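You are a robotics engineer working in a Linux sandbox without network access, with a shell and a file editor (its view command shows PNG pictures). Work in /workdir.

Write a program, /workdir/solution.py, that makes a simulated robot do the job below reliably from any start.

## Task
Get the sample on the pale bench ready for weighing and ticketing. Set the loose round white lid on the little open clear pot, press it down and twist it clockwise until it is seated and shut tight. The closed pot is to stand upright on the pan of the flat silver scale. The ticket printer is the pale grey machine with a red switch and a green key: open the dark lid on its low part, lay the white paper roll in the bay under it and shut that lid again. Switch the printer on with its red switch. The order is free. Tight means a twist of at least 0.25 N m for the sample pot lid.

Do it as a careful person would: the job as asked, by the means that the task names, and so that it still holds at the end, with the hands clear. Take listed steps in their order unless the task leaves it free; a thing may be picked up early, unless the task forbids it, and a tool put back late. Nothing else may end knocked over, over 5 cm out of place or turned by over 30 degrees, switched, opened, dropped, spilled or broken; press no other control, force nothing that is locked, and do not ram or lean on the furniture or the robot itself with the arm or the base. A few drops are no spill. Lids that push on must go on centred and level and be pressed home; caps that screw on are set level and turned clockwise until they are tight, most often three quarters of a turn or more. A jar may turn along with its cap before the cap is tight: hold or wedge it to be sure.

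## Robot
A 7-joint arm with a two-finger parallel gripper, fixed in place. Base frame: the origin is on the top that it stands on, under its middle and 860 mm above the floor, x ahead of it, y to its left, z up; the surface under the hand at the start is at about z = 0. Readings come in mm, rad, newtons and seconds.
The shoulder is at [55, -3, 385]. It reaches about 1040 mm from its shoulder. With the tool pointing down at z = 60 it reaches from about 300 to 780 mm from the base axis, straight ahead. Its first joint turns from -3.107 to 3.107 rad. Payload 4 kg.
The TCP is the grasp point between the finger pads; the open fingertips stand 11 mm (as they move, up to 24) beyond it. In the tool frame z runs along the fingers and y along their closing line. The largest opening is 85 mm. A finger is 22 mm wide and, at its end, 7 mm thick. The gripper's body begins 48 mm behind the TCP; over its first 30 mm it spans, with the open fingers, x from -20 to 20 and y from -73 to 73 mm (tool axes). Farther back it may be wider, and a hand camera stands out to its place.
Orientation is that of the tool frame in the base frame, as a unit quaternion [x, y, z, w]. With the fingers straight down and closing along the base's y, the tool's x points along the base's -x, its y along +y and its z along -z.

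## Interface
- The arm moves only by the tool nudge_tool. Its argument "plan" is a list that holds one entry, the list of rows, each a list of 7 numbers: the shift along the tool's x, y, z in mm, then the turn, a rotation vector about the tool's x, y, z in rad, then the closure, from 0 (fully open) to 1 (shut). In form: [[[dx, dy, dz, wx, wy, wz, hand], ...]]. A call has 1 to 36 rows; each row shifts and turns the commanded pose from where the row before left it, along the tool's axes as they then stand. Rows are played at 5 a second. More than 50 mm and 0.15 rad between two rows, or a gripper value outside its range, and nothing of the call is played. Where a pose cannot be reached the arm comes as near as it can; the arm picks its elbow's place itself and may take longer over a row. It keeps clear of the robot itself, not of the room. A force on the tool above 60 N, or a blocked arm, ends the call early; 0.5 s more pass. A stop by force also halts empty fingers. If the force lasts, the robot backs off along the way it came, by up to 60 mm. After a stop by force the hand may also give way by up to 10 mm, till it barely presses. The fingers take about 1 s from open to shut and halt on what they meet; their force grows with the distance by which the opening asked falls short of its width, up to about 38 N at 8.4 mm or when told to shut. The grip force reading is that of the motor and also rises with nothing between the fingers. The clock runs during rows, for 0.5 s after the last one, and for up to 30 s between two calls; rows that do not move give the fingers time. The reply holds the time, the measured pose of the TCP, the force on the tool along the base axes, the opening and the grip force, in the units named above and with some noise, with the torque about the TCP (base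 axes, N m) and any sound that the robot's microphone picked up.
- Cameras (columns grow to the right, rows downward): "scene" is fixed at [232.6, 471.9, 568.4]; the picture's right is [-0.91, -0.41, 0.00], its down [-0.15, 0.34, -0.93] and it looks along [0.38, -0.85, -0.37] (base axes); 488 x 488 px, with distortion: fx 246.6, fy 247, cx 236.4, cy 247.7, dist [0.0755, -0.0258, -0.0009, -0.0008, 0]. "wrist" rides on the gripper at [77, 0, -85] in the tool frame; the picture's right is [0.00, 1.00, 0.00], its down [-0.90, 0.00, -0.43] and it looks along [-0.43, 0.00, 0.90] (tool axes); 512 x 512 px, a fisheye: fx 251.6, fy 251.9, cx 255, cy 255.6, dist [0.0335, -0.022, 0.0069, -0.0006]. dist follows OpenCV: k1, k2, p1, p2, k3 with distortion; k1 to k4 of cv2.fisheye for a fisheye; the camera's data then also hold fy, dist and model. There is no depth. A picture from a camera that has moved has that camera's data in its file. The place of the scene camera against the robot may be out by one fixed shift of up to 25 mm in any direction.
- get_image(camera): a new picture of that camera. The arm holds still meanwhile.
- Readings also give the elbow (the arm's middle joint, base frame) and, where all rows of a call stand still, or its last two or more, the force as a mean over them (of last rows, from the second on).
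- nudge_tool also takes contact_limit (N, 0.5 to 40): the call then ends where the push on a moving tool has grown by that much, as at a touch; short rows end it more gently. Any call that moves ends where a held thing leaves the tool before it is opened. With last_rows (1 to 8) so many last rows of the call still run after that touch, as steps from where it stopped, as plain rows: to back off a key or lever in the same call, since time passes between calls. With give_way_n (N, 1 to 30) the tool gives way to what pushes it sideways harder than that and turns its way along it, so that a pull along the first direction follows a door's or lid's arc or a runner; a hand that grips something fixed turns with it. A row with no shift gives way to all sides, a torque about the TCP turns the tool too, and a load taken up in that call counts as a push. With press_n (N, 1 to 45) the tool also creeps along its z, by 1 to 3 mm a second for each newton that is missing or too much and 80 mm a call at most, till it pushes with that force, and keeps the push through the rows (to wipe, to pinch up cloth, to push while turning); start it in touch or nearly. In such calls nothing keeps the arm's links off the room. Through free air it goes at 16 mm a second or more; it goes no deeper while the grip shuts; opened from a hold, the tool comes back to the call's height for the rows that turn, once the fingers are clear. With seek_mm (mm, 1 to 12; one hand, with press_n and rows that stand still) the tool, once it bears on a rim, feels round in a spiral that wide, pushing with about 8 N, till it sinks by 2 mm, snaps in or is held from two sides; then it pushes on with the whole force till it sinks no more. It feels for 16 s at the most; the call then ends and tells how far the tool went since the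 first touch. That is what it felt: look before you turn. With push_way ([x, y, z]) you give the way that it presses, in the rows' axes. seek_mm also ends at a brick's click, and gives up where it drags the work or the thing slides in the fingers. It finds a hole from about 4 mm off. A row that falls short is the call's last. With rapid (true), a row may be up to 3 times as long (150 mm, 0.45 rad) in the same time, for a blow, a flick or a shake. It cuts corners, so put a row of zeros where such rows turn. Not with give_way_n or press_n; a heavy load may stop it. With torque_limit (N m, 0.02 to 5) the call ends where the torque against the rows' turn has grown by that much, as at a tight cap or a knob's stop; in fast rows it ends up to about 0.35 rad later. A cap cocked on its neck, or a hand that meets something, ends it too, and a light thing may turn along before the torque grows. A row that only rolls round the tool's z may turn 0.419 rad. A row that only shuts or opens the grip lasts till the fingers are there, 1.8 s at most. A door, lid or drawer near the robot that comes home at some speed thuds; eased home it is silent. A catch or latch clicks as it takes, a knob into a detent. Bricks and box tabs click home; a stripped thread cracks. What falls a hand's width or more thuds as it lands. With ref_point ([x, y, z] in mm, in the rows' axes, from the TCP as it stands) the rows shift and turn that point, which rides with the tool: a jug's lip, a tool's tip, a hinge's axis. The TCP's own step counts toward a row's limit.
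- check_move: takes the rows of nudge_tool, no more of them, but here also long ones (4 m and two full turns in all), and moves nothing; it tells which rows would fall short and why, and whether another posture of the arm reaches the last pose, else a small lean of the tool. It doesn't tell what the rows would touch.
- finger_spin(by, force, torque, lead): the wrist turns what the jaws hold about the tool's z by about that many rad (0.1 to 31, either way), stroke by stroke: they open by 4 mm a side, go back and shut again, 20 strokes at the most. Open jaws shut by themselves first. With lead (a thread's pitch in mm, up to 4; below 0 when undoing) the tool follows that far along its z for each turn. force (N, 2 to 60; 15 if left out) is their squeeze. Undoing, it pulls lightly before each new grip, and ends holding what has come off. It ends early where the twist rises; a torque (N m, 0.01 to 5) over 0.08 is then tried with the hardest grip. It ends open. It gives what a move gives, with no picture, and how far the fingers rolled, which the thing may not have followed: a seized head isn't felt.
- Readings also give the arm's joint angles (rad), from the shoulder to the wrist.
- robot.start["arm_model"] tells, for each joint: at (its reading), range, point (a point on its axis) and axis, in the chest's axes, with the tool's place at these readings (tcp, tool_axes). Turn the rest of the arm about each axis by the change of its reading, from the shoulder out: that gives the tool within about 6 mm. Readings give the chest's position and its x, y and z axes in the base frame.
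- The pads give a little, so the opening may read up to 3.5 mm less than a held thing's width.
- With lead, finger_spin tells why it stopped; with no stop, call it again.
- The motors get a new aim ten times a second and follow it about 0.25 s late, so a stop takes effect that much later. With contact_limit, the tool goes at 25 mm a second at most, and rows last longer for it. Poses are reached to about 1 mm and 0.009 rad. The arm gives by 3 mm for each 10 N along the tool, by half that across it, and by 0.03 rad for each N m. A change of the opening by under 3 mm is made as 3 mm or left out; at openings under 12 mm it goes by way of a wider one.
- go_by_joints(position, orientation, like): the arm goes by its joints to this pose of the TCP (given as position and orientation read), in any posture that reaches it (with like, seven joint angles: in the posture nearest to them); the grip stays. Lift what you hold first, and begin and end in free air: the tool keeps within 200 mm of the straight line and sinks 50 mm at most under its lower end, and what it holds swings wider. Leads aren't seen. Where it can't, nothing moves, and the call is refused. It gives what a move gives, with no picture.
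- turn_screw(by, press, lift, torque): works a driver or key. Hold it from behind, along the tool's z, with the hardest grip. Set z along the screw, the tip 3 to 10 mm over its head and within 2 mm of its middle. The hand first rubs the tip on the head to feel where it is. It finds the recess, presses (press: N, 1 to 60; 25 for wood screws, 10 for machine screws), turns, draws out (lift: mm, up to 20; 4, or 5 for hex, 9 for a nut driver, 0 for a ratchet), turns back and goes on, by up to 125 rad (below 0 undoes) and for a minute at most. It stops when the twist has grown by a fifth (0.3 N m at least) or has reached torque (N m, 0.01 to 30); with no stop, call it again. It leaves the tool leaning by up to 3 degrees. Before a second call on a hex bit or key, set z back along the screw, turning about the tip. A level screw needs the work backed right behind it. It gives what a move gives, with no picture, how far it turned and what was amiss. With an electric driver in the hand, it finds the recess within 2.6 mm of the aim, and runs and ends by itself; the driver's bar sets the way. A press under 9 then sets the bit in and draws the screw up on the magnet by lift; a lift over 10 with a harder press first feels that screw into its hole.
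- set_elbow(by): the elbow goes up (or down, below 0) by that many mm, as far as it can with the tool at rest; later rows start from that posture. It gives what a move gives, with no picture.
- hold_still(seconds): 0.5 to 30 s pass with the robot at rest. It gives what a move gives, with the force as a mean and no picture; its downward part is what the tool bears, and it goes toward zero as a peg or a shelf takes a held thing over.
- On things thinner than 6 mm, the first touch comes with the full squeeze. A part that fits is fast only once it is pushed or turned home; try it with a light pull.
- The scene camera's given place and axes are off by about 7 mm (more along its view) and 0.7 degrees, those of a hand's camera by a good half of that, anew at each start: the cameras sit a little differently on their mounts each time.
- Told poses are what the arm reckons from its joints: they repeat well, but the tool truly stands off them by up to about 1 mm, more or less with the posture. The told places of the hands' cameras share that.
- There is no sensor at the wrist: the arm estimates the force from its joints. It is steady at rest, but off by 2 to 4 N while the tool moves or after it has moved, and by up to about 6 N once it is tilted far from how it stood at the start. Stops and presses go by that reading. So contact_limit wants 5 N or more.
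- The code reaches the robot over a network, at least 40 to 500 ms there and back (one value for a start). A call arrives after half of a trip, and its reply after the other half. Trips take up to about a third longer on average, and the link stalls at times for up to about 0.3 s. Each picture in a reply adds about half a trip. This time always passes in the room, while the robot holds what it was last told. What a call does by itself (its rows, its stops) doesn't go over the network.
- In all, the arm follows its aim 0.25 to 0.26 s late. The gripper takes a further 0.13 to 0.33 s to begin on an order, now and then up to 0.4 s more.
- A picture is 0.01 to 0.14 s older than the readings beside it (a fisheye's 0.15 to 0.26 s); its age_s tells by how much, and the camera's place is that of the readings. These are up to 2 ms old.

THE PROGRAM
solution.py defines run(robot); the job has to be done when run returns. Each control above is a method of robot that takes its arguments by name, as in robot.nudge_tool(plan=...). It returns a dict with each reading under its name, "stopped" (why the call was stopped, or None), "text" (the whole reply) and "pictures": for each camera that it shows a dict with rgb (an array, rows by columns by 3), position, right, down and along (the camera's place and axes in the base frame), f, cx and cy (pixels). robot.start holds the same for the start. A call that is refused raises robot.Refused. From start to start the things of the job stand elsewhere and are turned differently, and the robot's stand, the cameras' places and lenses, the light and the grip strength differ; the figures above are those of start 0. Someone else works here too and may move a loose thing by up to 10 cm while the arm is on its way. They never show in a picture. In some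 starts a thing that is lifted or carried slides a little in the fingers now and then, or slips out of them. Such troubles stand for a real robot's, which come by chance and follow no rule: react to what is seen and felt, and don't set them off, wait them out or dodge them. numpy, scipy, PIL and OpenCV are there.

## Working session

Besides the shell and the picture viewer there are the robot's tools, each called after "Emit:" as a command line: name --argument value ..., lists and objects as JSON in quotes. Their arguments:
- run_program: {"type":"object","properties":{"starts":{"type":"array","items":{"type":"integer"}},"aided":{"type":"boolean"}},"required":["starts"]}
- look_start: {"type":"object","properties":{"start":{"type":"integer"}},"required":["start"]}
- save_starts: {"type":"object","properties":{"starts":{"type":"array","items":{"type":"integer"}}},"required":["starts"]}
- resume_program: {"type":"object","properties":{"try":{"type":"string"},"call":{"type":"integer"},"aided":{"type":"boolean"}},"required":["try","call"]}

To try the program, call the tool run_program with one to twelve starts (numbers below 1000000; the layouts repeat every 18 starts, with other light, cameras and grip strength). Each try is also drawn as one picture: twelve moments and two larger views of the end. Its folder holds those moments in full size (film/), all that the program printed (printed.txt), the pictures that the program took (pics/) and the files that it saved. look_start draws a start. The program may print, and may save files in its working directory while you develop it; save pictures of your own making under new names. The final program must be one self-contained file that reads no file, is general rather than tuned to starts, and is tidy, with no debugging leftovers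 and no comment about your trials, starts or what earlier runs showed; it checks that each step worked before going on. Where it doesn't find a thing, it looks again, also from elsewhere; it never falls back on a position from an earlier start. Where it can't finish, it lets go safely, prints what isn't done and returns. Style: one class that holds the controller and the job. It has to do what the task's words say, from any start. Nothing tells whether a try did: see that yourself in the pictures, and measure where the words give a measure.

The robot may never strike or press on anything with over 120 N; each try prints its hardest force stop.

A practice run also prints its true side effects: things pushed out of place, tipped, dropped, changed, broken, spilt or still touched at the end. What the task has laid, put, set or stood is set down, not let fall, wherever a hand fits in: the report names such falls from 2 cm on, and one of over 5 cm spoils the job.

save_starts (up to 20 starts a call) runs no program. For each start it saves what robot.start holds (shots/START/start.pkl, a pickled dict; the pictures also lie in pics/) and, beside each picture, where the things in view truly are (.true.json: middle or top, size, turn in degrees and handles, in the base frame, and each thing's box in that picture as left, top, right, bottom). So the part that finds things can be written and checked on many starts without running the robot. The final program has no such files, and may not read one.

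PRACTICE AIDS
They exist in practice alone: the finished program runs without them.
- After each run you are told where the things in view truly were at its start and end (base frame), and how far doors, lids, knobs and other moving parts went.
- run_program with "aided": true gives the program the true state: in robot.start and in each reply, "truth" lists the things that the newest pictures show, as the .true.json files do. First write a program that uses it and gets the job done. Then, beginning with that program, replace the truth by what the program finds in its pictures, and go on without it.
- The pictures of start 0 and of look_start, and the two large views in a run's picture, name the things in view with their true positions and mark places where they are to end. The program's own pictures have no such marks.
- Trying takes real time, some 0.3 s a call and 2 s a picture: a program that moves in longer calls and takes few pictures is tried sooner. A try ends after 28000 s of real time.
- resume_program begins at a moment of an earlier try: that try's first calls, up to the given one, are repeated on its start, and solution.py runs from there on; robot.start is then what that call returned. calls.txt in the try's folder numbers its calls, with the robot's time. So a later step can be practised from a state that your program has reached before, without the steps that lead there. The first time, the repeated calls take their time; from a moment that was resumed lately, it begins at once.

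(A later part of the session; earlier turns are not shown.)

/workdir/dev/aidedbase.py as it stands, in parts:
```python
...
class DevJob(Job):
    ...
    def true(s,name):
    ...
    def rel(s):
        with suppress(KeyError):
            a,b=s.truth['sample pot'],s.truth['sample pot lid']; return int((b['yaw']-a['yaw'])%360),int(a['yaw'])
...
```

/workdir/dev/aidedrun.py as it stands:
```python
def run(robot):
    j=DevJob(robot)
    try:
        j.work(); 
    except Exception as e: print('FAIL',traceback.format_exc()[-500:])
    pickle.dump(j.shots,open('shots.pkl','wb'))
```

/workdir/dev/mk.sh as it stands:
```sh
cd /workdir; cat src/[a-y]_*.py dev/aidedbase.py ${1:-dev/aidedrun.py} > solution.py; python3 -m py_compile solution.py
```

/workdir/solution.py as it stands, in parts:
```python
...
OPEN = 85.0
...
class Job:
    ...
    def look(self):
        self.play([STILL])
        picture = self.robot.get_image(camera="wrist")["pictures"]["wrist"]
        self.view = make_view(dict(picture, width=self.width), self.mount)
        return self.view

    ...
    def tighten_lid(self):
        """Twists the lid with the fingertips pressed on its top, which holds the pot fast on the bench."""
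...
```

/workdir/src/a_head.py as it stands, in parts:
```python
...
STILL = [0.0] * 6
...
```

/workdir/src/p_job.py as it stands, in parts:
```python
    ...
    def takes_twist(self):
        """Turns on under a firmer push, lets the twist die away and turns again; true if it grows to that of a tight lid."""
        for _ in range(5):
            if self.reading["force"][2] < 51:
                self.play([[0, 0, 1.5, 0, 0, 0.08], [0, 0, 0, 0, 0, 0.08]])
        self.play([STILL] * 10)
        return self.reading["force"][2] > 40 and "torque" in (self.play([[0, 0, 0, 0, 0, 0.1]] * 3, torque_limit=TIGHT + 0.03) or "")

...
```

Emit:
run_program --starts '[200,201,202,203,204,205,206,207,208,209,210,211]'

```text
start 200: the program ran to its end; ended at 355 s after 201 calls; force stops 0; side effects: none; picture: runs/051_start200/film.png
truly, at the start (base frame, mm): sample pot middle [381.0, 85.0, 20.0], turned 97.0 degrees; check scale pan top [360.0, -258.0, 18.0], turned 180.0 degrees; ticket roll lid middle [681.0, -439.0, 110.0], turned to -0.0 degrees (shut 0.0, open 105.0); ticket roll middle [679.0, -1.0, 26.0], turned -174.0 degrees; copper brown shampoo bottle pump middle [132.0, -497.0, 206.0], slid to -0.0 (shut 0.0, open 8.0); slate blue tester bottle pump middle [260.0, -487.0, 194.0], slid to -0.0 (shut 0.0, open 8.0); white price ticket middle [250.0, -700.0, 457.0], turned 180.0 degrees; sage green hair oil box flap middle [20.0, -478.0, 152.0], turned to -0.0 degrees (shut 0.0, open 160.0); white scalp cream tube middle [144.0, -740.0, 559.0], turned -179.0 degrees; sage green hair oil box flap middle [-70.0, -458.0, 152.0], turned to -0.0 degrees (shut 0.0, open 160.0); white scalp cream tube middle [290.0, -740.0, 559.0], turned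 -179.0 degrees; hair oil box flap middle [-65.0, -188.0, 152.0], turned to -0.0 degrees (shut 0.0, open 160.0); copper brown shampoo bottle middle [130.0, -500.0, 93.0], turned 180.0 degrees; slate blue tester bottle middle [260.0, -490.0, 88.0], turned 180.0 degrees
truly, at the end (base frame, mm): sample pot middle [358.0, -259.0, 38.0], turned -5.0 degrees; check scale pan top [360.0, -258.0, 18.0], turned 180.0 degrees; ticket roll lid middle [681.0, -440.0, 110.0], turned to -0.0 degrees (shut 0.0, open 105.0); ticket station power switch middle [713.0, -365.0, 72.0], turned to 8.0 degrees (shut -8.0, open 8.0); sample pot lid middle [358.0, -259.0, 55.0], turned -170.0 degrees; slate blue tester bottle pump middle [260.0, -487.0, 194.0], slid to -0.0 (shut 0.0, open 8.0); check scale middle [360.0, -240.0, 9.0], turned 180.0 degrees; check scale tare button middle [305.0, -154.0, 19.0], slid to -0.0 (shut 0.0, open 2.0); rubber stamp middle [550.0, -300.0, 39.0], turned -170.0 degrees; copper brown shampoo bottle pump middle [132.0, -497.0, 206.0], slid to -0.0 (shut 0.0, open 8.0); slate blue tester bottle middle [260.0, -490.0, 88.0], turned 180.0 degrees; ink pad middle [430.0, -470.0, 8.0], turned 180.0 degrees; return slip card middle [580.0, -175.0, 0.0], turned -176.0 degrees; copper brown shampoo bottle middle [130.0, -500.0, 93.0], turned 180.0 degrees; green print key middle [658.0, -366.0, 73.0], slid to -0.0 (shut 0.0, open 4.0); sage green hair oil box flap middle [20.0, -478.0, 152.0], turned to -0.0 degrees (shut 0.0, open 160.0)
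truly, parts that move: ticket roll lid turns from 0 (shut) to 105 (open) degrees: -0 at the start, -0 to 104.1 on the way, -0 at the end; copper brown shampoo bottle pump slides from 0 (shut) to 8 (open) mm: -0 at the start, -0 to -0 on the way, -0 at the end; slate blue tester bottle pump slides from 0 (shut) to 8 (open) mm: -0 at the start, -0 to -0 on the way, -0 at the end; sage green hair oil box flap turns from 0 (shut) to 160 (open) degrees: -0 at the start, -0 to -0 on the way, -0 at the end; sage green hair oil box flap turns from 0 (shut) to 160 (open) degrees: -0 at the start, -0 to -0 on the way, -0 at the end; hair oil box flap turns from 0 (shut) to 160 (open) degrees: -0 at the start, -0 to -0 on the way, -0 at the end; plum shampoo box flap turns from 0 (shut) to 160 (open) degrees: -0 at the start, -0 to -0 on the way, -0 at the end; coral body wash bottle pump slides from 0 (shut) to 8 (open) mm: -0 at the start, -0 to -0 on the way, -0 at the end
The job is done.

start 201: the program ran to its end; ended at 361 s after 202 calls; force stops 0; side effects: none; picture: runs/051_start201/film.png
truly, at the start (base frame, mm): sample pot middle [275.0, 137.0, 20.0], turned 178.0 degrees; check scale pan top [410.0, -258.0, 18.0], turned 180.0 degrees; ticket roll lid middle [731.0, -439.0, 110.0], turned to -0.0 degrees (shut 0.0, open 105.0); ticket roll middle [783.0, -33.0, 26.0], turned 55.0 degrees; ticket station power switch middle [763.0, -364.0, 72.0], turned to -8.0 degrees (shut -8.0, open 8.0); sample pot lid middle [570.0, -40.0, 6.0], turned 180.0 degrees
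truly, at the end (base frame, mm): sample pot middle [410.0, -258.0, 38.0], turned 70.0 degrees; check scale pan top [410.0, -258.0, 18.0], turned 180.0 degrees; ticket roll lid middle [731.0, -439.0, 110.0], turned to -0.0 degrees (shut 0.0, open 105.0); ticket station power switch middle [763.0, -364.0, 72.0], turned to 8.0 degrees (shut -8.0, open 8.0); sample pot lid middle [410.0, -258.0, 55.0], turned -177.0 degrees; slate blue tester bottle pump middle [310.0, -487.0, 194.0], slid to -0.0 (shut 0.0, open 8.0); check scale middle [410.0, -240.0, 9.0], turned 180.0 degrees; check scale tare button middle [355.0, -154.0, 19.0], slid to -0.0 (shut 0.0, open 2.0); copper brown shampoo bottle pump middle [182.0, -497.0, 206.0], slid to -0.0 (shut 0.0, open 8.0); rubber stamp middle [600.0, -300.0, 39.0], turned -170.0 degrees; slate blue tester bottle middle [310.0, -490.0, 88.0], turned 180.0 degrees; ink pad middle [480.0, -470.0, 8.0], turned 180.0 degrees; return slip card middle [630.0, -175.0, 0.0], turned -176.0 degrees; copper brown shampoo bottle middle [180.0, -500.0, 93.0], turned 180.0 degrees; green print key middle [708.0, -365.0, 73.0], slid to -0.0 (shut 0.0, open 4.0); sage green hair oil box flap middle [70.0, -478.0, 152.0], turned to -0.0 degrees (shut 0.0, open 160.0)
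truly, parts that move: ticket roll lid turns from 0 (shut) to 105 (open) degrees: -0 at the start, -0 to 104.1 on the way, -0 at the end; ticket station power switch turns from -8 (shut) to 8 (open) degrees: -8 at the start, -8 to 8 on the way, 8 at the end; check scale tare button slides from 0 (shut) to 2 (open) mm: -0 at the start, -0 to -0 on the way, -0 at the end; slate blue tester bottle pump slides from 0 (shut) to 8 (open) mm: -0 at the start, -0 to -0 on the way, -0 at the end; copper brown shampoo bottle pump slides from 0 (shut) to 8 (open) mm: -0 at the start, -0 to -0 on the way, -0 at the end; green print key slides from 0 (shut) to 4 (open) mm: -0 at the start, -0 to -0 on the way, -0 at the end; sage green hair oil box flap turns from 0 (shut) to 160 (open) degrees: -0 at the start, -0 to -0 on the way, -0 at the end; sage green hair oil box flap turns from 0 (shut) to 160 (open) degrees: -0 at the start, -0 to -0 on the way, -0 at the end
The job is done.

start 202: the program ran to its end; ended at 362 s after 203 calls; force stops 0; side effects: none; picture: runs/051_start202/film.png
truly, at the start (base frame, mm): sample pot middle [346.0, 10.0, 20.0], turned -87.0 degrees; check scale pan top [360.0, -258.0, 18.0], turned 180.0 degrees; ticket roll lid middle [681.0, -439.0, 110.0], turned to -0.0 degrees (shut 0.0, open 105.0); ticket roll middle [618.0, 111.0, 26.0], turned -103.0 degrees; ticket station power switch middle [713.0, -364.0, 72.0], turned to -8.0 degrees (shut -8.0, open 8.0); slate blue tester bottle pump middle [260.0, -487.0, 194.0], slid to -0.0 (shut 0.0, open 8.0); copper brown shampoo bottle pump middle [132.0, -497.0, 206.0], slid to -0.0 (shut 0.0, open 8.0); white price ticket middle [250.0, -700.0, 457.0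], turned 180.0 degrees; white scalp cream tube middle [290.0, -740.0, 559.0], turned -179.0 degrees; slate blue tester bottle middle [260.0, -490.0, 88.0], turned 180.0 degrees; white scalp cream tube middle [215.0, -740.0, 559.0], turned -30.0 degrees
truly, at the end (base frame, mm): sample pot middle [359.0, -259.0, 38.0], turned 163.0 degrees; check scale pan top [360.0, -258.0, 18.0], turned 180.0 degrees; ticket roll lid middle [681.0, -439.0, 110.0], turned to -0.0 degrees (shut 0.0, open 105.0); ticket station power switch middle [713.0, -365.0, 72.0], turned to 8.0 degrees (shut -8.0, open 8.0); sample pot lid middle [359.0, -259.0, 55.0], turned 173.0 degrees; slate blue tester bottle pump middle [260.0, -487.0, 194.0], slid to -0.0 (shut 0.0, open 8.0); check scale middle [360.0, -240.0, 9.0], turned 180.0 degrees; check scale tare button middle [305.0, -154.0, 19.0], slid to -0.0 (shut 0.0, open 2.0); rubber stamp middle [550.0, -300.0, 39.0], turned -170.0 degrees; copper brown shampoo bottle pump middle [132.0, -497.0, 206.0], slid to -0.0 (shut 0.0, open 8.0); slate blue tester bottle middle [260.0, -490.0, 88.0], turned 180.0 degrees; ink pad middle [430.0, -470.0, 8.0], turned 180.0 degrees; return slip card middle [580.0, -175.0, 0.0], turned -176.0 degrees; copper brown shampoo bottle middle [130.0, -500.0, 93.0], turned 180.0 degrees; green print key middle [658.0, -366.0, 73.0], slid to -0.0 (shut 0.0, open 4.0); price ticket station plug middle [540.0, -558.0, 85.0], turned 180.0 degrees
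truly, parts that move: ticket roll lid turns from 0 (shut) to 105 (open) degrees: -0 at the start, -0 to 105 on the way, -0 at the end; ticket station power switch turns from -8 (shut) to 8 (open) degrees: -8 at the start, -8 to 8 on the way, 8 at the end; slate blue tester bottle pump slides from 0 (shut) to 8 (open) mm: -0 at the start, -0 to -0 on the way, -0 at the end; copper brown shampoo bottle pump slides from 0 (shut) to 8 (open) mm: -0 at the start, -0 to -0 on the way, -0 at the end; sage green hair oil box flap turns from 0 (shut) to 160 (open) degrees: -0 at the start, -0 to -0 on the way, -0 at the end; sage green hair oil box flap turns from 0 (shut) to 160 (open) degrees: -0 at the start, -0 to -0 on the way, -0 at the end; hair oil box flap turns from 0 (shut) to 160 (open) degrees: -0 at the start, -0 to -0 on the way, -0 at the end; plum shampoo box flap turns from 0 (shut) to 160 (open) degrees: -0 at the start, -0 to -0 on the way, -0 at the end
The job is done.

start 203: the program ran to its end; ended at 529 s after 252 calls; force stops 0; side effects: none; picture: runs/051_start203/film.png
truly, at the start (base frame, mm): sample pot middle [421.0, -77.0, 20.0], turned -110.0 degrees; check scale pan top [410.0, -258.0, 18.0], turned 180.0 degrees; ticket roll lid middle [731.0, -439.0, 110.0], turned to -0.0 degrees (shut 0.0, open 105.0); ticket roll middle [893.0, -10.0, 26.0], turned -74.0 degrees; ticket station power switch middle [763.0, -364.0, 72.0], turned to -8.0 degrees (shut -8.0, open 8.0); sample pot lid middle [570.0, -40.0, 6.0], turned -180.0 degrees
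truly, at the end (base frame, mm): sample pot middle [411.0, -257.0, 38.0], turned -165.0 degrees; check scale pan top [410.0, -258.0, 18.0], turned -180.0 degrees; ticket roll lid middle [731.0, -439.0, 110.0], turned to -0.0 degrees (shut 0.0, open 105.0); ticket station power switch middle [763.0, -364.0, 72.0], turned to 8.0 degrees (shut -8.0, open 8.0); sample pot lid middle [411.0, -257.0, 55.0], turned -143.0 degrees; check scale tare button middle [355.0, -154.0, 19.0], slid to -0.0 (shut 0.0, open 2.0); check scale middle [410.0, -240.0, 9.0], turned -180.0 degrees; slate blue tester bottle pump middle [310.0, -487.0, 194.0], slid to -0.0 (shut 0.0, open 8.0); rubber stamp middle [600.0, -300.0, 39.0], turned -170.0 degrees; copper brown shampoo bottle pump middle [182.0, -496.0, 206.0], slid to -0.0 (shut 0.0, open 8.0); return slip card middle [630.0, -175.0, 0.0], turned -176.0 degrees; slate blue tester bottle middle [310.0, -490.0, 88.0], turned -180.0 degrees; ink pad middle [480.0, -470.0, 8.0], turned -180.0 degrees
truly, parts that move: ticket roll lid turns from 0 (shut) to 105 (open) degrees: -0 at the start, -0 to 103.8 on the way, -0 at the end; ticket station power switch turns from -8 (shut) to 8 (open) degrees: -8 at the start, -8 to 8 on the way, 8 at the end; copper brown shampoo bottle pump slides from 0 (shut) to 8 (open) mm: -0 at the start, -0 to -0 on the way, -0 at the end; hair mask flip lid turns from 0 (shut) to 150 (open) degrees: -0 at the start, -0 to -0 on the way, -0 at the end; slate blue tester bottle pump slides from 0 (shut) to 8 (open) mm: -0 at the start, -0 to -0 on the way, -0 at the end; plum shampoo box flap turns from 0 (shut) to 160 (open) degrees: -0 at the start, -0 to -0 on the way, -0 at the end; sage green hair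 oil box flap turns from 0 (shut) to 160 (open) degrees: -0 at the start, -0 to -0 on the way, -0 at the end; sage green hair oil box flap turns from 0 (shut) to 160 (open) degrees: -0 at the start, -0 to -0 on the way, -0 at the end
Setback: the lid did not take the full twist.
Setback: the lid did not take the full twist.
The job is done.

start 204: the program ran to its end; ended at 413 s after 252 calls; force stops 0; side effects: none; picture: runs/051_start204/film.png
truly, at the start (base frame, mm): sample pot middle [403.0, -67.0, 20.0], turned -116.0 degrees; check scale pan top [360.0, -258.0, 18.0], turned 180.0 degrees; ticket roll lid middle [681.0, -439.0, 110.0], turned to -0.0 degrees (shut 0.0, open 105.0); ticket roll middle [737.0, 87.0, 26.0], turned 117.0 degrees; ticket station power switch middle [713.0, -364.0, 72.0], turned to -8.0 degrees (shut -8.0, open 8.0)
truly, at the end (base frame, mm): sample pot middle [360.0, -259.0, 38.0], turned 147.0 degrees; check scale pan top [360.0, -258.0, 18.0], turned 180.0 degrees; ticket roll lid middle [681.0, -439.0, 110.0], turned to -0.0 degrees (shut 0.0, open 105.0); ticket station power switch middle [713.0, -364.0, 72.0], turned to 8.0 degrees (shut -8.0, open 8.0); sample pot lid middle [360.0, -259.0, 55.0], turned 175.0 degrees; slate blue tester bottle pump middle [260.0, -487.0, 194.0], slid to -0.0 (shut 0.0, open 8.0); check scale middle [360.0, -240.0, 9.0], turned 180.0 degrees; check scale tare button middle [305.0, -154.0, 19.0], slid to -0.0 (shut 0.0, open 2.0); copper brown shampoo bottle pump middle [132.0, -497.0, 206.0], slid to -0.0 (shut 0.0, open 8.0); rubber stamp middle [550.0, -300.0, 39.0], turned -170.0 degrees; slate blue tester bottle middle [260.0, -490.0, 88.0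], turned 180.0 degrees; ink pad middle [430.0, -470.0, 8.0], turned 180.0 degrees; return slip card middle [580.0, -175.0, 0.0], turned -176.0 degrees; copper brown shampoo bottle middle [130.0, -500.0, 93.0], turned 180.0 degrees; green print key middle [658.0, -365.0, 73.0], slid to -0.0 (shut 0.0, open 4.0); sage green hair oil box flap middle [20.0, -478.0, 152.0], turned to -0.0 degrees (shut 0.0, open 160.0)
truly, parts that move: ticket roll lid turns from 0 (shut) to 105 (open) degrees: -0 at the start, -0 to 103.8 on the way, -0 at the end; ticket station power switch turns from -8 (shut) to 8 (open) degrees: -8 at the start, -8 to 8 on the way, 8 at the end; check scale tare button slides from 0 (shut) to 2 (open) mm: -0 at the start, -0 to -0 on the way, -0 at the end; slate blue tester bottle pump slides from 0 (shut) to 8 (open) mm: -0 at the start, -0 to -0 on the way, -0 at the end; green print key slides from 0 (shut) to 4 (open) mm: -0 at the start, -0 to -0 on the way, -0 at the end; copper brown shampoo bottle pump slides from 0 (shut) to 8 (open) mm: -0 at the start, -0 to -0 on the way, -0 at the end; sage green hair oil box flap turns from 0 (shut) to 160 (open) degrees: -0 at the start, -0 to -0 on the way, -0 at the end; sage green hair oil box flap turns from 0 (shut) to 160 (open) degrees: -0 at the start, -0 to -0 on the way, -0 at the end
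The job is done.

start 205: the program ran to its end; ended at 571 s after 335 calls; force stops 0; side effects: none; picture: runs/051_start205/film.png
truly, at the start (base frame, mm): sample pot middle [277.0, 140.0, 20.0], turned -86.0 degrees; check scale pan top [360.0, -258.0, 18.0], turned 180.0 degrees; ticket roll lid middle [681.0, -439.0, 110.0], turned to -0.0 degrees (shut 0.0, open 105.0); ticket roll middle [683.0, -23.0, 26.0], turned 53.0 degrees; ticket station power switch middle [713.0, -364.0, 72.0], turned to -8.0 degrees (shut -8.0, open 8.0); slate blue tester bottle pump middle [260.0, -487.0, 194.0], slid to -0.0 (shut 0.0, open 8.0); check scale middle [360.0, -240.0, 9.0], turned 180.0 degrees; check scale tare button middle [305.0, -154.0, 19.0], slid to -0.0 (shut 0.0, open 2.0); rubber stamp middle [550.0, -300.0, 39.0], turned -170.0 degrees
truly, at the end (base frame, mm): sample pot middle [361.0, -259.0, 38.0], turned 107.0 degrees; check scale pan top [360.0, -258.0, 18.0], turned 180.0 degrees; ticket roll lid middle [681.0, -439.0, 110.0], turned to -0.0 degrees (shut 0.0, open 105.0); ticket station power switch middle [713.0, -364.0, 72.0], turned to 8.0 degrees (shut -8.0, open 8.0); sample pot lid middle [361.0, -259.0, 55.0], turned 120.0 degrees; slate blue tester bottle pump middle [260.0, -487.0, 194.0], slid to -0.0 (shut 0.0, open 8.0); check scale middle [360.0, -240.0, 9.0], turned 180.0 degrees; check scale tare button middle [305.0, -154.0, 19.0], slid to -0.0 (shut 0.0, open 2.0); rubber stamp middle [550.0, -300.0, 39.0], turned -170.0 degrees; copper brown shampoo bottle pump middle [132.0, -497.0, 206.0], slid to -0.0 (shut 0.0, open 8.0); slate blue tester bottle middle [260.0, -490.0, 88.0], turned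 180.0 degrees; ink pad middle [430.0, -470.0, 8.0], turned 180.0 degrees; return slip card middle [580.0, -175.0, 0.0], turned -176.0 degrees; copper brown shampoo bottle middle [130.0, -500.0, 93.0], turned 180.0 degrees; green print key middle [658.0, -365.0, 73.0], slid to -0.0 (shut 0.0, open 4.0); price ticket station plug middle [540.0, -558.0, 85.0], turned 180.0 degrees
truly, parts that move: ticket roll lid turns from 0 (shut) to 105 (open) degrees: -0 at the start, -0 to 104.2 on the way, -0 at the end; ticket station power switch turns from -8 (shut) to 8 (open) degrees: -8 at the start, -8 to 8 on the way, 8 at the end; slate blue tester bottle pump slides from 0 (shut) to 8 (open) mm: -0 at the start, -0 to -0 on the way, -0 at the end; check scale tare button slides from 0 (shut) to 2 (open) mm: -0 at the start, -0 to -0 on the way, -0 at the end; sage green hair oil box flap turns from 0 (shut) to 160 (open) degrees: -0 at the start, -0 to -0 on the way, -0 at the end; copper brown shampoo bottle pump slides from 0 (shut) to 8 (open) mm: -0 at the start, -0 to -0 on the way, -0 at the end; hair mask flip lid turns from 0 (shut) to 150 (open) degrees: -0 at the start, -0 to -0 on the way, -0 at the end; sage green hair oil box flap turns from 0 (shut) to 160 (open) degrees: -0 at the start, -0 to -0 on the way, -0 at the end
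Setback: the lid did not take the full twist.
Setback: the lid did not take the full twist.
Setback: the lid did not take the full twist.
Setback: the lid did not take the full twist.
Setback: the lid did not take the full twist.
Setback: the lid did not take the full twist.
Not done: the pot is not shut tight.

start 206: the program ran to its end; ended at 399 s after 219 calls; force stops 0; side effects: none; picture: runs/051_start206/film.png
truly, at the start (base frame, mm): sample pot middle [365.0, 394.0, 20.0], turned 122.0 degrees; check scale pan top [437.0, 1.0, 18.0], turned -135.0 degrees; ticket roll lid middle [792.0, 101.0, 110.0], turned to -0.0 degrees (shut 0.0, open 105.0); ticket roll middle [638.0, 445.0, 26.0], turned -106.0 degrees; ticket station power switch middle [762.0, 176.0, 72.0], turned to -8.0 degrees (shut -8.0, open 8.0); slate blue tester bottle pump middle [528.0, -231.0, 194.0], slid to -0.0 (shut 0.0, open 8.0); copper brown shampoo bottle pump middle [444.0, -328.0, 206.0], slid to -0.0 (shut 0.0, open 8.0); slate blue tester bottle middle [530.0, -233.0, 88.0], turned -135.0 degrees; white price ticket middle [671.0, -388.0, 457.0], turned -135.0 degrees; copper brown shampoo bottle middle [446.0, -332.0, 93.0], turned -135.0 degrees; sage green hair oil box flap middle [352.0, -394.0, 152.0], turned to -0.0 degrees (shut 0.0, open 160.0); check scale middle [424.0, 14.0, 9.0], turned -135.0 degrees; white scalp cream tube middle [728.0, -389.0, 559.0], turned -133.0 degrees; check scale tare button middle [325.0, 36.0, 19.0], slid to -0.0 (shut 0.0, open 2.0); white scalp cream tube middle [675.0, -442.0, 559.0], turned 15.0 degrees; ink pad middle [636.0, -99.0, 8.0], turned -135.0 degrees
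truly, at the end (base frame, mm): sample pot middle [438.0, 1.0, 38.0], turned -110.0 degrees; check scale pan top [437.0, 1.0, 18.0], turned -135.0 degrees; ticket roll lid middle [793.0, 101.0, 110.0], turned to -0.0 degrees (shut 0.0, open 105.0); ticket station power switch middle [762.0, 176.0, 72.0], turned to 8.0 degrees (shut -8.0, open 8.0); sample pot lid middle [438.0, 1.0, 55.0], turned 106.0 degrees; slate blue tester bottle pump middle [528.0, -231.0, 194.0], slid to -0.0 (shut 0.0, open 8.0); check scale middle [424.0, 14.0, 9.0], turned -135.0 degrees; check scale tare button middle [325.0, 36.0, 19.0], slid to -0.0 (shut 0.0, open 2.0); rubber stamp middle [601.0, 106.0, 39.0], turned -125.0 degrees; copper brown shampoo bottle pump middle [444.0, -328.0, 206.0], slid to -0.0 (shut 0.0, open 8.0); slate blue tester bottle middle [530.0, -233.0, 88.0], turned -135.0 degrees; ink pad middle [636.0, -99.0, 8.0], turned -135.0 degrees; return slip card middle [534.0, 216.0, 0.0], turned -131.0 degrees; green print key middle [724.0, 136.0, 73.0], slid to -0.0 (shut 0.0, open 4.0); copper brown shampoo bottle middle [446.0, -332.0, 93.0], turned -135.0 degrees; price ticket station plug middle [776.0, -83.0, 85.0], turned -135.0 degrees
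truly, parts that move: ticket roll lid turns from 0 (shut) to 105 (open) degrees: -0 at the start, -0 to 105 on the way, -0 at the end; ticket station power switch turns from -8 (shut) to 8 (open) degrees: -8 at the start, -8 to 8 on the way, 8 at the end; slate blue tester bottle pump slides from 0 (shut) to 8 (open) mm: -0 at the start, -0 to -0 on the way, -0 at the end; copper brown shampoo bottle pump slides from 0 (shut) to 8 (open) mm: -0 at the start, -0 to -0 on the way, -0 at the end; sage green hair oil box flap turns from 0 (shut) to 160 (open) degrees: -0 at the start, -0 to -0 on the way, -0 at the end; check scale tare button slides from 0 (shut) to 2 (open) mm: -0 at the start, -0 to -0 on the way, -0 at the end; hair oil box flap turns from 0 (shut) to 160 (open) degrees: -0 at the start, -0 to -0 on the way, -0 at the end; plum shampoo box flap turns from 0 (shut) to 160 (open) degrees: -0 at the start, -0 to -0 on the way, -0 at the end
Setback: the lid did not take the full twist.
Setback: the lid did not take the full twist.
The job is done.

start 207: the program ran to its end; ended at 345 s after 206 calls; force stops 0; side effects: ticket roll was let fall 2 cm into its place; picture: runs/051_start207/film.png
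truly, at the start (base frame, mm): sample pot middle [168.0, -250.0, 20.0], turned 99.0 degrees; check scale pan top [72.0, -508.0, 18.0], turned 135.0 degrees; ticket roll lid middle [172.0, -863.0, 110.0], turned to -0.0 degrees (shut 0.0, open 105.0); ticket roll middle [625.0, -576.0, 26.0], turned 15.0 degrees; ticket station power switch middle [247.0, -832.0, 72.0], turned to -8.0 degrees (shut -8.0, open 8.0); slate blue tester bottle pump middle [-160.0, -599.0, 194.0], slid to -0.0 (shut 0.0, open 8.0); check scale tare button middle [107.0, -395.0, 19.0], slid to -0.0 (shut 0.0, open 2.0); check scale middle [85.0, -495.0, 9.0], turned 135.0 degrees
truly, at the end (base frame, mm): sample pot middle [72.0, -507.0, 38.0], turned -11.0 degrees; check scale pan top [72.0, -508.0, 18.0], turned 135.0 degrees; ticket roll lid middle [171.0, -863.0, 110.0], turned to -0.0 degrees (shut 0.0, open 105.0); ticket station power switch middle [247.0, -832.0, 72.0], turned to 8.0 degrees (shut -8.0, open 8.0); sample pot lid middle [72.0, -507.0, 55.0], turned 121.0 degrees; slate blue tester bottle pump middle [-160.0, -599.0, 194.0], slid to -0.0 (shut 0.0, open 8.0); check scale middle [85.0, -495.0, 9.0], turned 135.0 degrees; check scale tare button middle [107.0, -395.0, 19.0], slid to -0.0 (shut 0.0, open 2.0); rubber stamp middle [177.0, -672.0, 39.0], turned 145.0 degrees; copper brown shampoo bottle pump middle [-258.0, -515.0, 206.0], slid to -0.0 (shut 0.0, open 8.0); slate blue tester bottle middle [-163.0, -601.0, 88.0], turned 135.0 degrees; ink pad middle [-28.0, -707.0, 8.0], turned 135.0 degrees; return slip card middle [286.0, -605.0, 0.0], turned 139.0 degrees; green print key middle [207.0, -794.0, 73.0], slid to -0.0 (shut 0.0, open 4.0); copper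 brown shampoo bottle middle [-262.0, -516.0, 93.0], turned 135.0 degrees; price ticket station plug middle [-13.0, -847.0, 85.0], turned 135.0 degrees
truly, parts that move: ticket roll lid turns from 0 (shut) to 105 (open) degrees: -0 at the start, -0 to 104.2 on the way, -0 at the end; ticket station power switch turns from -8 (shut) to 8 (open) degrees: -8 at the start, -8 to 8 on the way, 8 at the end; slate blue tester bottle pump slides from 0 (shut) to 8 (open) mm: -0 at the start, -0 to -0 on the way, -0 at the end; check scale tare button slides from 0 (shut) to 2 (open) mm: -0 at the start, -0 to -0 on the way, -0 at the end; sage green hair oil box flap turns from 0 (shut) to 160 (open) degrees: -0 at the start, -0 to -0 on the way, -0 at the end; hair oil box flap turns from 0 (shut) to 160 (open) degrees: -0 at the start, -0 to -0 on the way, -0 at the end; sage green hair oil box flap turns from 0 (shut) to 160 (open) degrees: -0 at the start, -0 to -0 on the way, -0 at the end; copper brown shampoo bottle pump slides from 0 (shut) to 8 (open) mm: -0 at the start, -0 to -0 on the way, -0 at the end
The job is done.

start 208: the program ran to its end; ended at 434 s after 212 calls; force stops 0; side effects: none; picture: runs/051_start208/film.png
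truly, at the start (base frame, mm): sample pot middle [182.0, 226.0, 20.0], turned 133.0 degrees; check scale pan top [437.0, 72.0, 18.0], turned -135.0 degrees; ticket roll lid middle [792.0, 172.0, 110.0], turned to -0.0 degrees (shut 0.0, open 105.0); ticket roll middle [432.0, 612.0, 26.0], turned -153.0 degrees; ticket station power switch middle [762.0, 247.0, 72.0], turned to -8.0 degrees (shut -8.0, open 8.0); slate blue tester bottle pump middle [528.0, -160.0, 194.0], slid to -0.0 (shut 0.0, open 8.0); copper brown shampoo bottle pump middle [444.0, -258.0, 206.0], slid to -0.0 (shut 0.0, open 8.0); white price ticket middle [671.0, -318.0, 457.0], turned -135.0 degrees
truly, at the end (base frame, mm): sample pot middle [437.0, 73.0, 38.0], turned 24.0 degrees; check scale pan top [437.0, 72.0, 18.0], turned -135.0 degrees; ticket roll lid middle [792.0, 172.0, 110.0], turned to -0.0 degrees (shut 0.0, open 105.0); ticket station power switch middle [762.0, 247.0, 72.0], turned to 8.0 degrees (shut -8.0, open 8.0); sample pot lid middle [437.0, 73.0, 55.0], turned -140.0 degrees; slate blue tester bottle pump middle [528.0, -160.0, 194.0], slid to -0.0 (shut 0.0, open 8.0); check scale middle [424.0, 85.0, 9.0], turned -135.0 degrees; check scale tare button middle [325.0, 107.0, 19.0], slid to -0.0 (shut 0.0, open 2.0); copper brown shampoo bottle pump middle [444.0, -258.0, 206.0], slid to -0.0 (shut 0.0, open 8.0); rubber stamp middle [601.0, 177.0, 39.0], turned -125.0 degrees; slate blue tester bottle middle [530.0, -163.0, 88.0], turned -135.0 degrees; ink pad middle [636.0, -28.0, 8.0], turned -135.0 degrees; return slip card middle [534.0, 286.0, 0.0], turned -131.0 degrees; copper brown shampoo bottle middle [446.0, -262.0, 93.0], turned -135.0 degrees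; green print key middle [723.0, 207.0, 73.0], slid to -0.0 (shut 0.0, open 4.0); sage green hair oil box flap middle [352.0, -324.0, 152.0], turned to -0.0 degrees (shut 0.0, open 160.0)
truly, parts that move: ticket roll lid turns from 0 (shut) to 105 (open) degrees: -0 at the start, -0 to 105 on the way, -0 at the end; ticket station power switch turns from -8 (shut) to 8 (open) degrees: -8 at the start, -8 to 8 on the way, 8 at the end; slate blue tester bottle pump slides from 0 (shut) to 8 (open) mm: -0 at the start, -0 to -0 on the way, -0 at the end; copper brown shampoo bottle pump slides from 0 (shut) to 8 (open) mm: -0 at the start, -0 to -0 on the way, -0 at the end; check scale tare button slides from 0 (shut) to 2 (open) mm: -0 at the start, -0 to -0 on the way, -0 at the end; green print key slides from 0 (shut) to 4 (open) mm: -0 at the start, -0 to -0 on the way, -0 at the end; sage green hair oil box flap turns from 0 (shut) to 160 (open) degrees: -0 at the start, -0 to -0 on the way, -0 at the end; sage green hair oil box flap turns from 0 (shut) to 160 (open) degrees: -0 at the start, -0 to -0 on the way, -0 at the end
The job is done.

start 209: the program ran to its end; ended at 357 s after 195 calls; force stops 0; side effects: none; picture: runs/051_start209/film.png
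truly, at the start (base frame, mm): sample pot middle [437.0, -51.0, 20.0], turned 146.0 degrees; check scale pan top [360.0, -258.0, 18.0], turned 180.0 degrees; ticket roll lid middle [681.0, -439.0, 110.0], turned to -0.0 degrees (shut 0.0, open 105.0); ticket roll middle [670.0, 62.0, 26.0], turned -110.0 degrees; ticket station power switch middle [713.0, -364.0, 72.0], turned to -8.0 degrees (shut -8.0, open 8.0); slate blue tester bottle pump middle [260.0, -487.0, 194.0], slid to -0.0 (shut 0.0, open 8.0)
truly, at the end (base frame, mm): sample pot middle [360.0, -258.0, 38.0], turned 45.0 degrees; check scale pan top [360.0, -258.0, 18.0], turned 180.0 degrees; ticket roll lid middle [681.0, -439.0, 110.0], turned to -0.0 degrees (shut 0.0, open 105.0); ticket station power switch middle [713.0, -364.0, 72.0], turned to 8.0 degrees (shut -8.0, open 8.0); sample pot lid middle [360.0, -258.0, 55.0], turned 177.0 degrees; slate blue tester bottle pump middle [260.0, -487.0, 194.0], slid to -0.0 (shut 0.0, open 8.0); check scale middle [360.0, -240.0, 9.0], turned 180.0 degrees; check scale tare button middle [305.0, -154.0, 19.0], slid to -0.0 (shut 0.0, open 2.0); rubber stamp middle [550.0, -300.0, 39.0], turned -170.0 degrees; copper brown shampoo bottle pump middle [132.0, -497.0, 206.0], slid to -0.0 (shut 0.0, open 8.0); slate blue tester bottle middle [260.0, -490.0, 88.0], turned 180.0 degrees; ink pad middle [430.0, -470.0, 8.0], turned 180.0 degrees; return slip card middle [580.0, -175.0, 0.0], turned -176.0 degrees; copper brown shampoo bottle middle [130.0, -500.0, 93.0], turned 180.0 degrees; green print key middle [658.0, -365.0, 73.0], slid to -0.0 (shut 0.0, open 4.0); sage green hair oil box flap middle [20.0, -478.0, 152.0], turned to -0.0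 degrees (shut 0.0, open 160.0)
truly, parts that move: ticket roll lid turns from 0 (shut) to 105 (open) degrees: -0 at the start, -0 to 103.2 on the way, -0 at the end; ticket station power switch turns from -8 (shut) to 8 (open) degrees: -8 at the start, -8 to 8 on the way, 8 at the end; slate blue tester bottle pump slides from 0 (shut) to 8 (open) mm: -0 at the start, -0 to -0 on the way, -0 at the end; sage green hair oil box flap turns from 0 (shut) to 160 (open) degrees: -0 at the start, -0 to -0 on the way, -0 at the end; copper brown shampoo bottle pump slides from 0 (shut) to 8 (open) mm: -0 at the start, -0 to -0 on the way, -0 at the end; hair mask flip lid turns from 0 (shut) to 150 (open) degrees: -0 at the start, -0 to -0 on the way, -0 at the end; sage green hair oil box flap turns from 0 (shut) to 160 (open) degrees: -0 at the start, -0 to -0 on the way, -0 at the end; plum shampoo box flap turns from 0 (shut) to 160 (open) degrees: -0 at the start, -0 to -0 on the way, -0 at the end
The job is done.

start 210: the program ran to its end; ended at 337 s after 203 calls; force stops 0; side effects: none; picture: runs/051_start210/film.png
truly, at the start (base frame, mm): sample pot middle [694.0, -13.0, 20.0], turned 120.0 degrees; check scale pan top [540.0, 258.0, 18.0], turned 0.0 degrees; ticket roll lid middle [219.0, 439.0, 110.0], turned to -0.0 degrees (shut 0.0, open 105.0); ticket roll middle [322.0, -61.0, 26.0], turned 171.0 degrees; ticket station power switch middle [187.0, 364.0, 72.0], turned to -8.0 degrees (shut -8.0, open 8.0)
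truly, at the end (base frame, mm): sample pot middle [540.0, 258.0, 38.0], turned 13.0 degrees; check scale pan top [540.0, 258.0, 18.0], turned 0.0 degrees; ticket roll lid middle [219.0, 439.0, 110.0], turned to -0.0 degrees (shut 0.0, open 105.0); ticket station power switch middle [187.0, 364.0, 72.0], turned to 8.0 degrees (shut -8.0, open 8.0); sample pot lid middle [540.0, 258.0, 55.0], turned -18.0 degrees; check scale middle [540.0, 240.0, 9.0], turned 0.0 degrees; slate blue tester bottle pump middle [640.0, 487.0, 194.0], slid to -0.0 (shut 0.0, open 8.0); check scale tare button middle [595.0, 154.0, 19.0], slid to -0.0 (shut 0.0, open 2.0); rubber stamp middle [350.0, 300.0, 39.0], turned 10.0 degrees; slate blue tester bottle middle [640.0, 490.0, 88.0], turned 0.0 degrees; return slip card middle [320.0, 175.0, 0.0], turned 4.0 degrees; copper brown shampoo bottle pump middle [768.0, 496.0, 206.0], slid to -0.0 (shut 0.0, open 8.0); ink pad middle [470.0, 470.0, 8.0], turned 0.0 degrees; green print key middle [242.0, 365.0, 73.0], slid to -0.0 (shut 0.0, open 4.0); price ticket station plug middle [360.0, 558.0, 85.0], turned 0.0 degrees; copper brown shampoo bottle middle [770.0, 500.0, 93.0], turned 0.0 degrees
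truly, parts that move: ticket roll lid turns from 0 (shut) to 105 (open) degrees: -0 at the start, -0 to 105 on the way, -0 at the end; ticket station power switch turns from -8 (shut) to 8 (open) degrees: -8 at the start, -8 to 8 on the way, 8 at the end; spray bottle trigger turns from 0 (shut) to 20 (open) degrees: -0 at the start, -0 to -0 on the way, -0 at the end; green print key slides from 0 (shut) to 4 (open) mm: -0 at the start, -0 to -0 on the way, -0 at the end; slate blue tester bottle pump slides from 0 (shut) to 8 (open) mm: -0 at the start, -0 to -0 on the way, -0 at the end; check scale tare button slides from 0 (shut) to 2 (open) mm: -0 at the start, -0 to -0 on the way, -0 at the end; copper brown shampoo bottle pump slides from 0 (shut) to 8 (open) mm: -0 at the start, -0 to -0 on the way, -0 at the end; hair oil box flap turns from 0 (shut) to 160 (open) degrees: -0 at the start, -0 to -0 on the way, -0 at the end
The job is done.

start 211: the program ran to its end; ended at 457 s after 234 calls; force stops 0; side effects: none; picture: runs/051_start211/film.png
truly, at the start (base frame, mm): sample pot middle [244.0, 149.0, 20.0], turned 87.0 degrees; check scale pan top [437.0, 72.0, 18.0], turned -135.0 degrees; ticket roll lid middle [792.0, 172.0, 110.0], turned to -0.0 degrees (shut 0.0, open 105.0); ticket roll middle [573.0, 488.0, 26.0], turned -6.0 degrees; ticket station power switch middle [762.0, 247.0, 72.0], turned to -8.0 degrees (shut -8.0, open 8.0); slate blue tester bottle pump middle [528.0, -160.0, 194.0], slid to -0.0 (shut 0.0, open 8.0); copper brown shampoo bottle pump middle [444.0, -258.0, 206.0], slid to -0.0 (shut 0.0, open 8.0); white price ticket middle [671.0, -318.0, 457.0], turned -135.0 degrees; slate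 blue tester bottle middle [530.0, -163.0, 88.0], turned -135.0 degrees; copper brown shampoo bottle middle [446.0, -262.0, 93.0], turned -135.0 degrees; scalp cream flip lid middle [675.0, -371.0, 473.0], turned to -0.0 degrees (shut 0.0, open 150.0); sage green hair oil box flap middle [352.0, -324.0, 152.0], turned to -0.0 degrees (shut 0.0, open 160.0); white scalp cream tube middle [728.0, -318.0, 559.0], turned -133.0 degrees; white scalp cream tube middle [675.0, -371.0, 559.0], turned 15.0 degrees; check scale middle [424.0, 85.0, 9.0], turned -135.0 degrees; ink pad middle [636.0, -28.0, 8.0], turned -135.0 degrees
truly, at the end (base frame, mm): sample pot middle [436.0, 73.0, 38.0], turned -22.0 degrees; check scale pan top [437.0, 72.0, 18.0], turned -135.0 degrees; ticket roll lid middle [792.0, 172.0, 110.0], turned to -0.0 degrees (shut 0.0, open 105.0); ticket station power switch middle [762.0, 247.0, 72.0], turned to 8.0 degrees (shut -8.0, open 8.0); sample pot lid middle [436.0, 73.0, 55.0], turned -147.0 degrees; slate blue tester bottle pump middle [528.0, -160.0, 194.0], slid to -0.0 (shut 0.0, open 8.0); check scale middle [424.0, 85.0, 9.0], turned -135.0 degrees; check scale tare button middle [325.0, 107.0, 19.0], slid to -0.0 (shut 0.0, open 2.0); copper brown shampoo bottle pump middle [444.0, -258.0, 206.0], slid to -0.0 (shut 0.0, open 8.0); slate blue tester bottle middle [530.0, -163.0, 88.0], turned -135.0 degrees; rubber stamp middle [601.0, 177.0, 39.0], turned -125.0 degrees; ink pad middle [636.0, -28.0, 8.0], turned -135.0 degrees; return slip card middle [534.0, 286.0, 0.0], turned -131.0 degrees; copper brown shampoo bottle middle [446.0, -262.0, 93.0], turned -135.0 degrees; green print key middle [724.0, 207.0, 73.0], slid to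 -0.0 (shut 0.0, open 4.0); sage green hair oil box flap middle [352.0, -324.0, 152.0], turned to -0.0 degrees (shut 0.0, open 160.0)
truly, parts that move: ticket roll lid turns from 0 (shut) to 105 (open) degrees: -0 at the start, -0 to 103.8 on the way, -0 at the end; ticket station power switch turns from -8 (shut) to 8 (open) degrees: -8 at the start, -8 to 8 on the way, 8 at the end; slate blue tester bottle pump slides from 0 (shut) to 8 (open) mm: -0 at the start, -0 to -0 on the way, -0 at the end; copper brown shampoo bottle pump slides from 0 (shut) to 8 (open) mm: -0 at the start, -0 to -0 on the way, -0 at the end; scalp cream flip lid turns from 0 (shut) to 150 (open) degrees: -0 at the start, -0 to -0 on the way, -0 at the end; sage green hair oil box flap turns from 0 (shut) to 160 (open) degrees: -0 at the start, -0 to -0 on the way, -0 at the end; plum shampoo box flap turns from 0 (shut) to 160 (open) degrees: -0 at the start, -0 to -0 on the way, -0 at the end; conditioner flip lid turns from 0 (shut) to 150 (open) degrees: -0 at the start, -0 to -0 on the way, -0 at the end
The job is done.
```

```bash
cd /workdir; grep -n get_image runs/051_start205/calls.txt | tail -16 | tr '\n' ';'; echo; sed -n 178,215p runs/051_start205/calls.txt | tr '\n' ';'; ls runs/051_start205 runs/051_start205/pics | head -30
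```

```text
110:110 210.6 s get_image;122:122 235.1 s get_image;127:127 242.8 s get_image;142:142 268.9 s get_image;147:147 279.9 s get_image;152:152 283.5 s get_image;158:158 289.5 s get_image;169:169 314.0 s get_image;194:194 353.6 s get_image;220:220 393.5 s get_image;245:245 432.2 s get_image;269:269 469.4 s get_image;295:295 507.2 s get_image;316:316 537.9 s get_image;320:320 543.4 s get_image;334:334 568.6 s get_image;
178 329.5 s nudge_tool;179 332.3 s nudge_tool;180 333.7 s nudge_tool;181 334.7 s nudge_tool;182 335.7 s nudge_tool;183 336.8 s nudge_tool;184 337.8 s nudge_tool;185 340.4 s nudge_tool;186 341.5 s nudge_tool;187 342.6 s nudge_tool;188 343.9 s nudge_tool;189 345.1 s nudge_tool;190 347.4 s nudge_tool;191 352.0 s nudge_tool;192 352.8 s nudge_tool;193 353.5 s nudge_tool;194 353.6 s get_image;195 355.4 s nudge_tool;196 356.1 s nudge_tool;197 356.9 s nudge_tool;198 359.2 s nudge_tool;199 362.3 s nudge_tool;200 363.3 s nudge_tool;201 366.7 s nudge_tool;202 367.6 s nudge_tool;203 368.6 s nudge_tool;204 369.6 s nudge_tool;205 372.1 s nudge_tool;206 373.1 s nudge_tool;207 374.1 s nudge_tool;208 375.0 s nudge_tool;209 376.2 s nudge_tool;210 377.1 s nudge_tool;211 379.7 s nudge_tool;212 381.1 s nudge_tool;213 382.1 s nudge_tool;214 383.5 s nudge_tool;215 384.6 s nudge_tool;runs/051_start205:
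calls.txt
film
film.png
pics
printed.txt
solution.py

runs/051_start205/pics:
000_scene.json
000_scene.png
000_wrist.json
000_wrist.png
005_wrist.json
005_wrist.png
010_wrist.json
010_wrist.png
016_wrist.json
016_wrist.png
021_wrist.json
021_wrist.png
027_wrist.json
027_wrist.png
032_wrist.json
032_wrist.png
038_wrist.json
038_wrist.png
044_wrist.json
044_wrist.png
049_wrist.json
```

```bash
cd /workdir; cp solution.py dev/final_v1.py; cat > dev/e11.py <<'E'
class J2(DevJob):
    def play(s,rows,**k):
        r=DevJob.play(s,rows,**k)
        if sys._getframe(1).f_code.co_name in('takes_twist','tighten_lid'): print(len(rows),k,np.round(s.position-s.p0,1),s.reading['force'],s.reading['wrist_torque'][2],s.width,(r or '')[:50])
        return r
def run(robot):
    j=J2(robot); j.look(); print(j.rel(),j.position)
    j.places['closed pot']=(j.true('pot')[0],np.eye(3)); j.p0=j.places['closed pot'][0]
    try: j.tighten_lid()
    except RuntimeError as e: print(e)
    j.opening=OPEN; j.look(); print(j.rel())
E
sh dev/mk.sh dev/e11.py
```

```text
(no output)
```

Emit:
resume_program --try "051_start205" --call 168 --aided true

```text
start 205: the program ran to its end; ended at 344 s after 25 calls; force stops 0; side effects: none; picture: runs/052_start205/film.png
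truly, at the start (base frame, mm): sample pot middle [277.0, 140.0, 20.0], turned -86.0 degrees; check scale pan top [360.0, -258.0, 18.0], turned 180.0 degrees; ticket roll lid middle [681.0, -439.0, 110.0], turned to -0.0 degrees (shut 0.0, open 105.0); ticket roll middle [683.0, -23.0, 26.0], turned 53.0 degrees; ticket station power switch middle [713.0, -364.0, 72.0], turned to -8.0 degrees (shut -8.0, open 8.0); slate blue tester bottle pump middle [260.0, -487.0, 194.0], slid to -0.0 (shut 0.0, open 8.0); check scale middle [360.0, -240.0, 9.0], turned 180.0 degrees; check scale tare button middle [305.0, -154.0, 19.0], slid to -0.0 (shut 0.0, open 2.0); rubber stamp middle [550.0, -300.0, 39.0], turned -170.0 degrees
truly, at the end (base frame, mm): sample pot middle [443.0, 39.0, 20.0], turned 164.0 degrees; check scale pan top [360.0, -258.0, 18.0], turned 180.0 degrees; ticket roll lid middle [681.0, -439.0, 110.0], turned to -0.0 degrees (shut 0.0, open 105.0); ticket station power switch middle [713.0, -364.0, 72.0], turned to 8.0 degrees (shut -8.0, open 8.0); sample pot lid middle [443.0, 39.0, 37.0], turned 178.0 degrees; check scale tare button middle [305.0, -154.0, 19.0], slid to -0.0 (shut 0.0, open 2.0); return slip card middle [580.0, -175.0, 0.0], turned -176.0 degrees; check scale middle [360.0, -240.0, 9.0], turned 180.0 degrees; rubber stamp middle [550.0, -300.0, 39.0], turned -170.0 degrees; old yellow offer ticket middle [770.0, -180.0, 0.0], turned 168.0 degrees
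truly, parts that move: ticket roll lid turns from 0 (shut) to 105 (open) degrees: -0 at the start, -0 to 104.2 on the way, -0 at the end; ticket station power switch turns from -8 (shut) to 8 (open) degrees: -8 at the start, -8 to 8 on the way, 8 at the end; slate blue tester bottle pump slides from 0 (shut) to 8 (open) mm: -0 at the start, -0 to -0 on the way, -0 at the end; check scale tare button slides from 0 (shut) to 2 (open) mm: -0 at the start, -0 to -0 on the way, -0 at the end; sage green hair oil box flap turns from 0 (shut) to 160 (open) degrees: -0 at the start, -0 to -0 on the way, -0 at the end; copper brown shampoo bottle pump slides from 0 (shut) to 8 (open) mm: -0 at the start, -0 to -0 on the way, -0 at the end; hair mask flip lid turns from 0 (shut) to 150 (open) degrees: -0 at the start, -0 to -0 on the way, -0 at the end; green print key slides from 0 (shut) to 4 (open) mm: -0 at the start, -0 to -0 on the way, -0 at the end
(27, -113) [418.6 -14.1 161.7]
ERR close closed pot [7. 4. 0.]
12 {'press_n': 45.0} [14.9  4.1 65.6] [1.2, 0.6, 43.5] -0.04 23.7 
2 {} [15.7  3.6 64.7] [1.5, -0.5, 45.3] 0.04 25.5 
2 {} [15.9  3.4 64.7] [1.8, -2.5, 48.4] -0.06 25.5 
2 {} [15.9  3.7 66.2] [0.0, -2.0, 52.8] -0.05 17.7 
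10 {} [15.9  3.9 66. ] [-0.6, -0.6, 53.5] -0.07 18.9 
3 {'torque_limit': 0.28} [16.   3.5 67.5] [-0.7, 0.0, 6.0] -0.05 17.1 stopped in row 2: the torque grew by the amount as
3 {} [ 15.4   3.9 111.3] [0.2, 0.5, -0.3] -0.13 15.9 
(14, 164)
```

```bash
cd /workdir; awk 'NR>=169 && NR<=246 {printf "%d:%.1f ", $1, $2-p} {p=$2}' runs/051_start205/calls.txt; echo;  awk 'NR>=140 {printf "%d:%.1f%s ", $1, $2-p, ($4=="get_image"?"*":"")} {p=$2}' runs/051_start203/calls.txt
```

```text
169:0.1 170:1.7 171:0.8 172:0.9 173:0.8 174:2.3 175:3.8 176:2.5 177:1.1 178:1.6 179:2.8 180:1.4 181:1.0 182:1.0 183:1.1 184:1.0 185:2.6 186:1.1 187:1.1 188:1.3 189:1.2 190:2.3 191:4.6 192:0.8 193:0.7 194:0.1 195:1.8 196:0.7 197:0.8 198:2.3 199:3.1 200:1.0 201:3.4 202:0.9 203:1.0 204:1.0 205:2.5 206:1.0 207:1.0 208:0.9 209:1.2 210:0.9 211:2.6 212:1.4 213:1.0 214:1.4 215:1.1 216:2.3 217:5.0 218:0.8 219:0.7 220:0.1 221:1.7 222:0.8 223:2.2 224:3.1 225:2.3 226:1.8 227:1.0 228:1.0 229:1.0 230:2.5 231:1.0 232:1.0 233:0.9 234:1.1 235:1.0 236:2.5 237:1.5 238:1.0 239:1.3 240:1.0 241:2.4 242:5.0 243:0.8 244:0.7 245:0.1 246:1.8 
140:1.1 141:1.1 142:3.0 143:1.1 144:0.5* 145:2.1 146:8.7 147:2.7 148:1.5 149:1.2 150:1.4 151:2.2 152:6.8 153:1.1 154:1.2 155:0.5* 156:2.3 157:1.2 158:1.1 159:2.8 160:3.5 161:1.9 162:2.3 163:1.4 164:1.4 165:1.4 166:2.9 167:1.3 168:1.4 169:1.4 170:1.4 171:1.3 172:3.0 173:1.8 174:1.4 175:1.8 176:2.8 177:5.5 178:1.2 179:1.1 180:0.5* 181:2.3 182:1.1 183:1.3 184:1.3 185:2.9 186:3.5 187:2.2 188:1.5 189:1.5 190:1.3 191:1.5 192:2.9 193:1.5 194:1.3 195:1.3 196:1.5 197:1.3 198:2.9 199:1.6 200:1.4 201:1.7 202:2.9 203:5.4 204:1.1 205:1.2 206:0.4* 207:2.3 208:1.3 209:1.3 210:2.8 211:4.5 212:2.0 213:1.9 214:1.4 215:3.0 216:1.2 217:1.6 218:1.2 219:2.2 220:1.2 221:1.2 222:0.4* 223:3.6 224:1.2 225:1.2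 226:0.5* 227:2.0 228:1.2 229:1.2 230:0.5* 231:2.6 232:3.3 233:6.6 234:1.2 235:2.9 236:1.1 237:2.9 238:2.6 239:1.4 240:3.0 241:1.2 242:1.1 243:0.7* 244:1.8 245:1.2 246:1.1 247:0.4* 248:2.5 249:1.2 250:1.1 251:0.6* 252:2.1 
```

```bash
cd /workdir; cat > dev/e11.py <<'E'
class J2(DevJob):
    def play(s,rows,**k):
        r=DevJob.play(s,rows,**k)
        if sys._getframe(1).f_code.co_name in('takes_twist','run'): print(len(rows),k,np.round(s.position-s.p0,1),s.reading['force'],s.reading['wrist_torque'],s.width,np.round(s.reading['joint angles'],1),(r or '')[:60])
        return r
def run(robot):
    j=J2(robot); j.opening=16.0; j.p0=j.position*[1,1,0]; print(j.position,j.reading['force'],j.reading['joint angles'])
    j.play([STILL] * 4 + [[0, 0, 0, 0, 0, 0.15]] * 8, press_n=45.0)
    print(any(j.takes_twist() for _ in range(2)))
    j.play([[0, 0, -15, 0, 0, 0]] * 3)
    j.opening=OPEN; j.look(); print(j.rel(), j.true('pot')[0])
E
sh dev/mk.sh dev/e11.py
```

```text
(no output)
```

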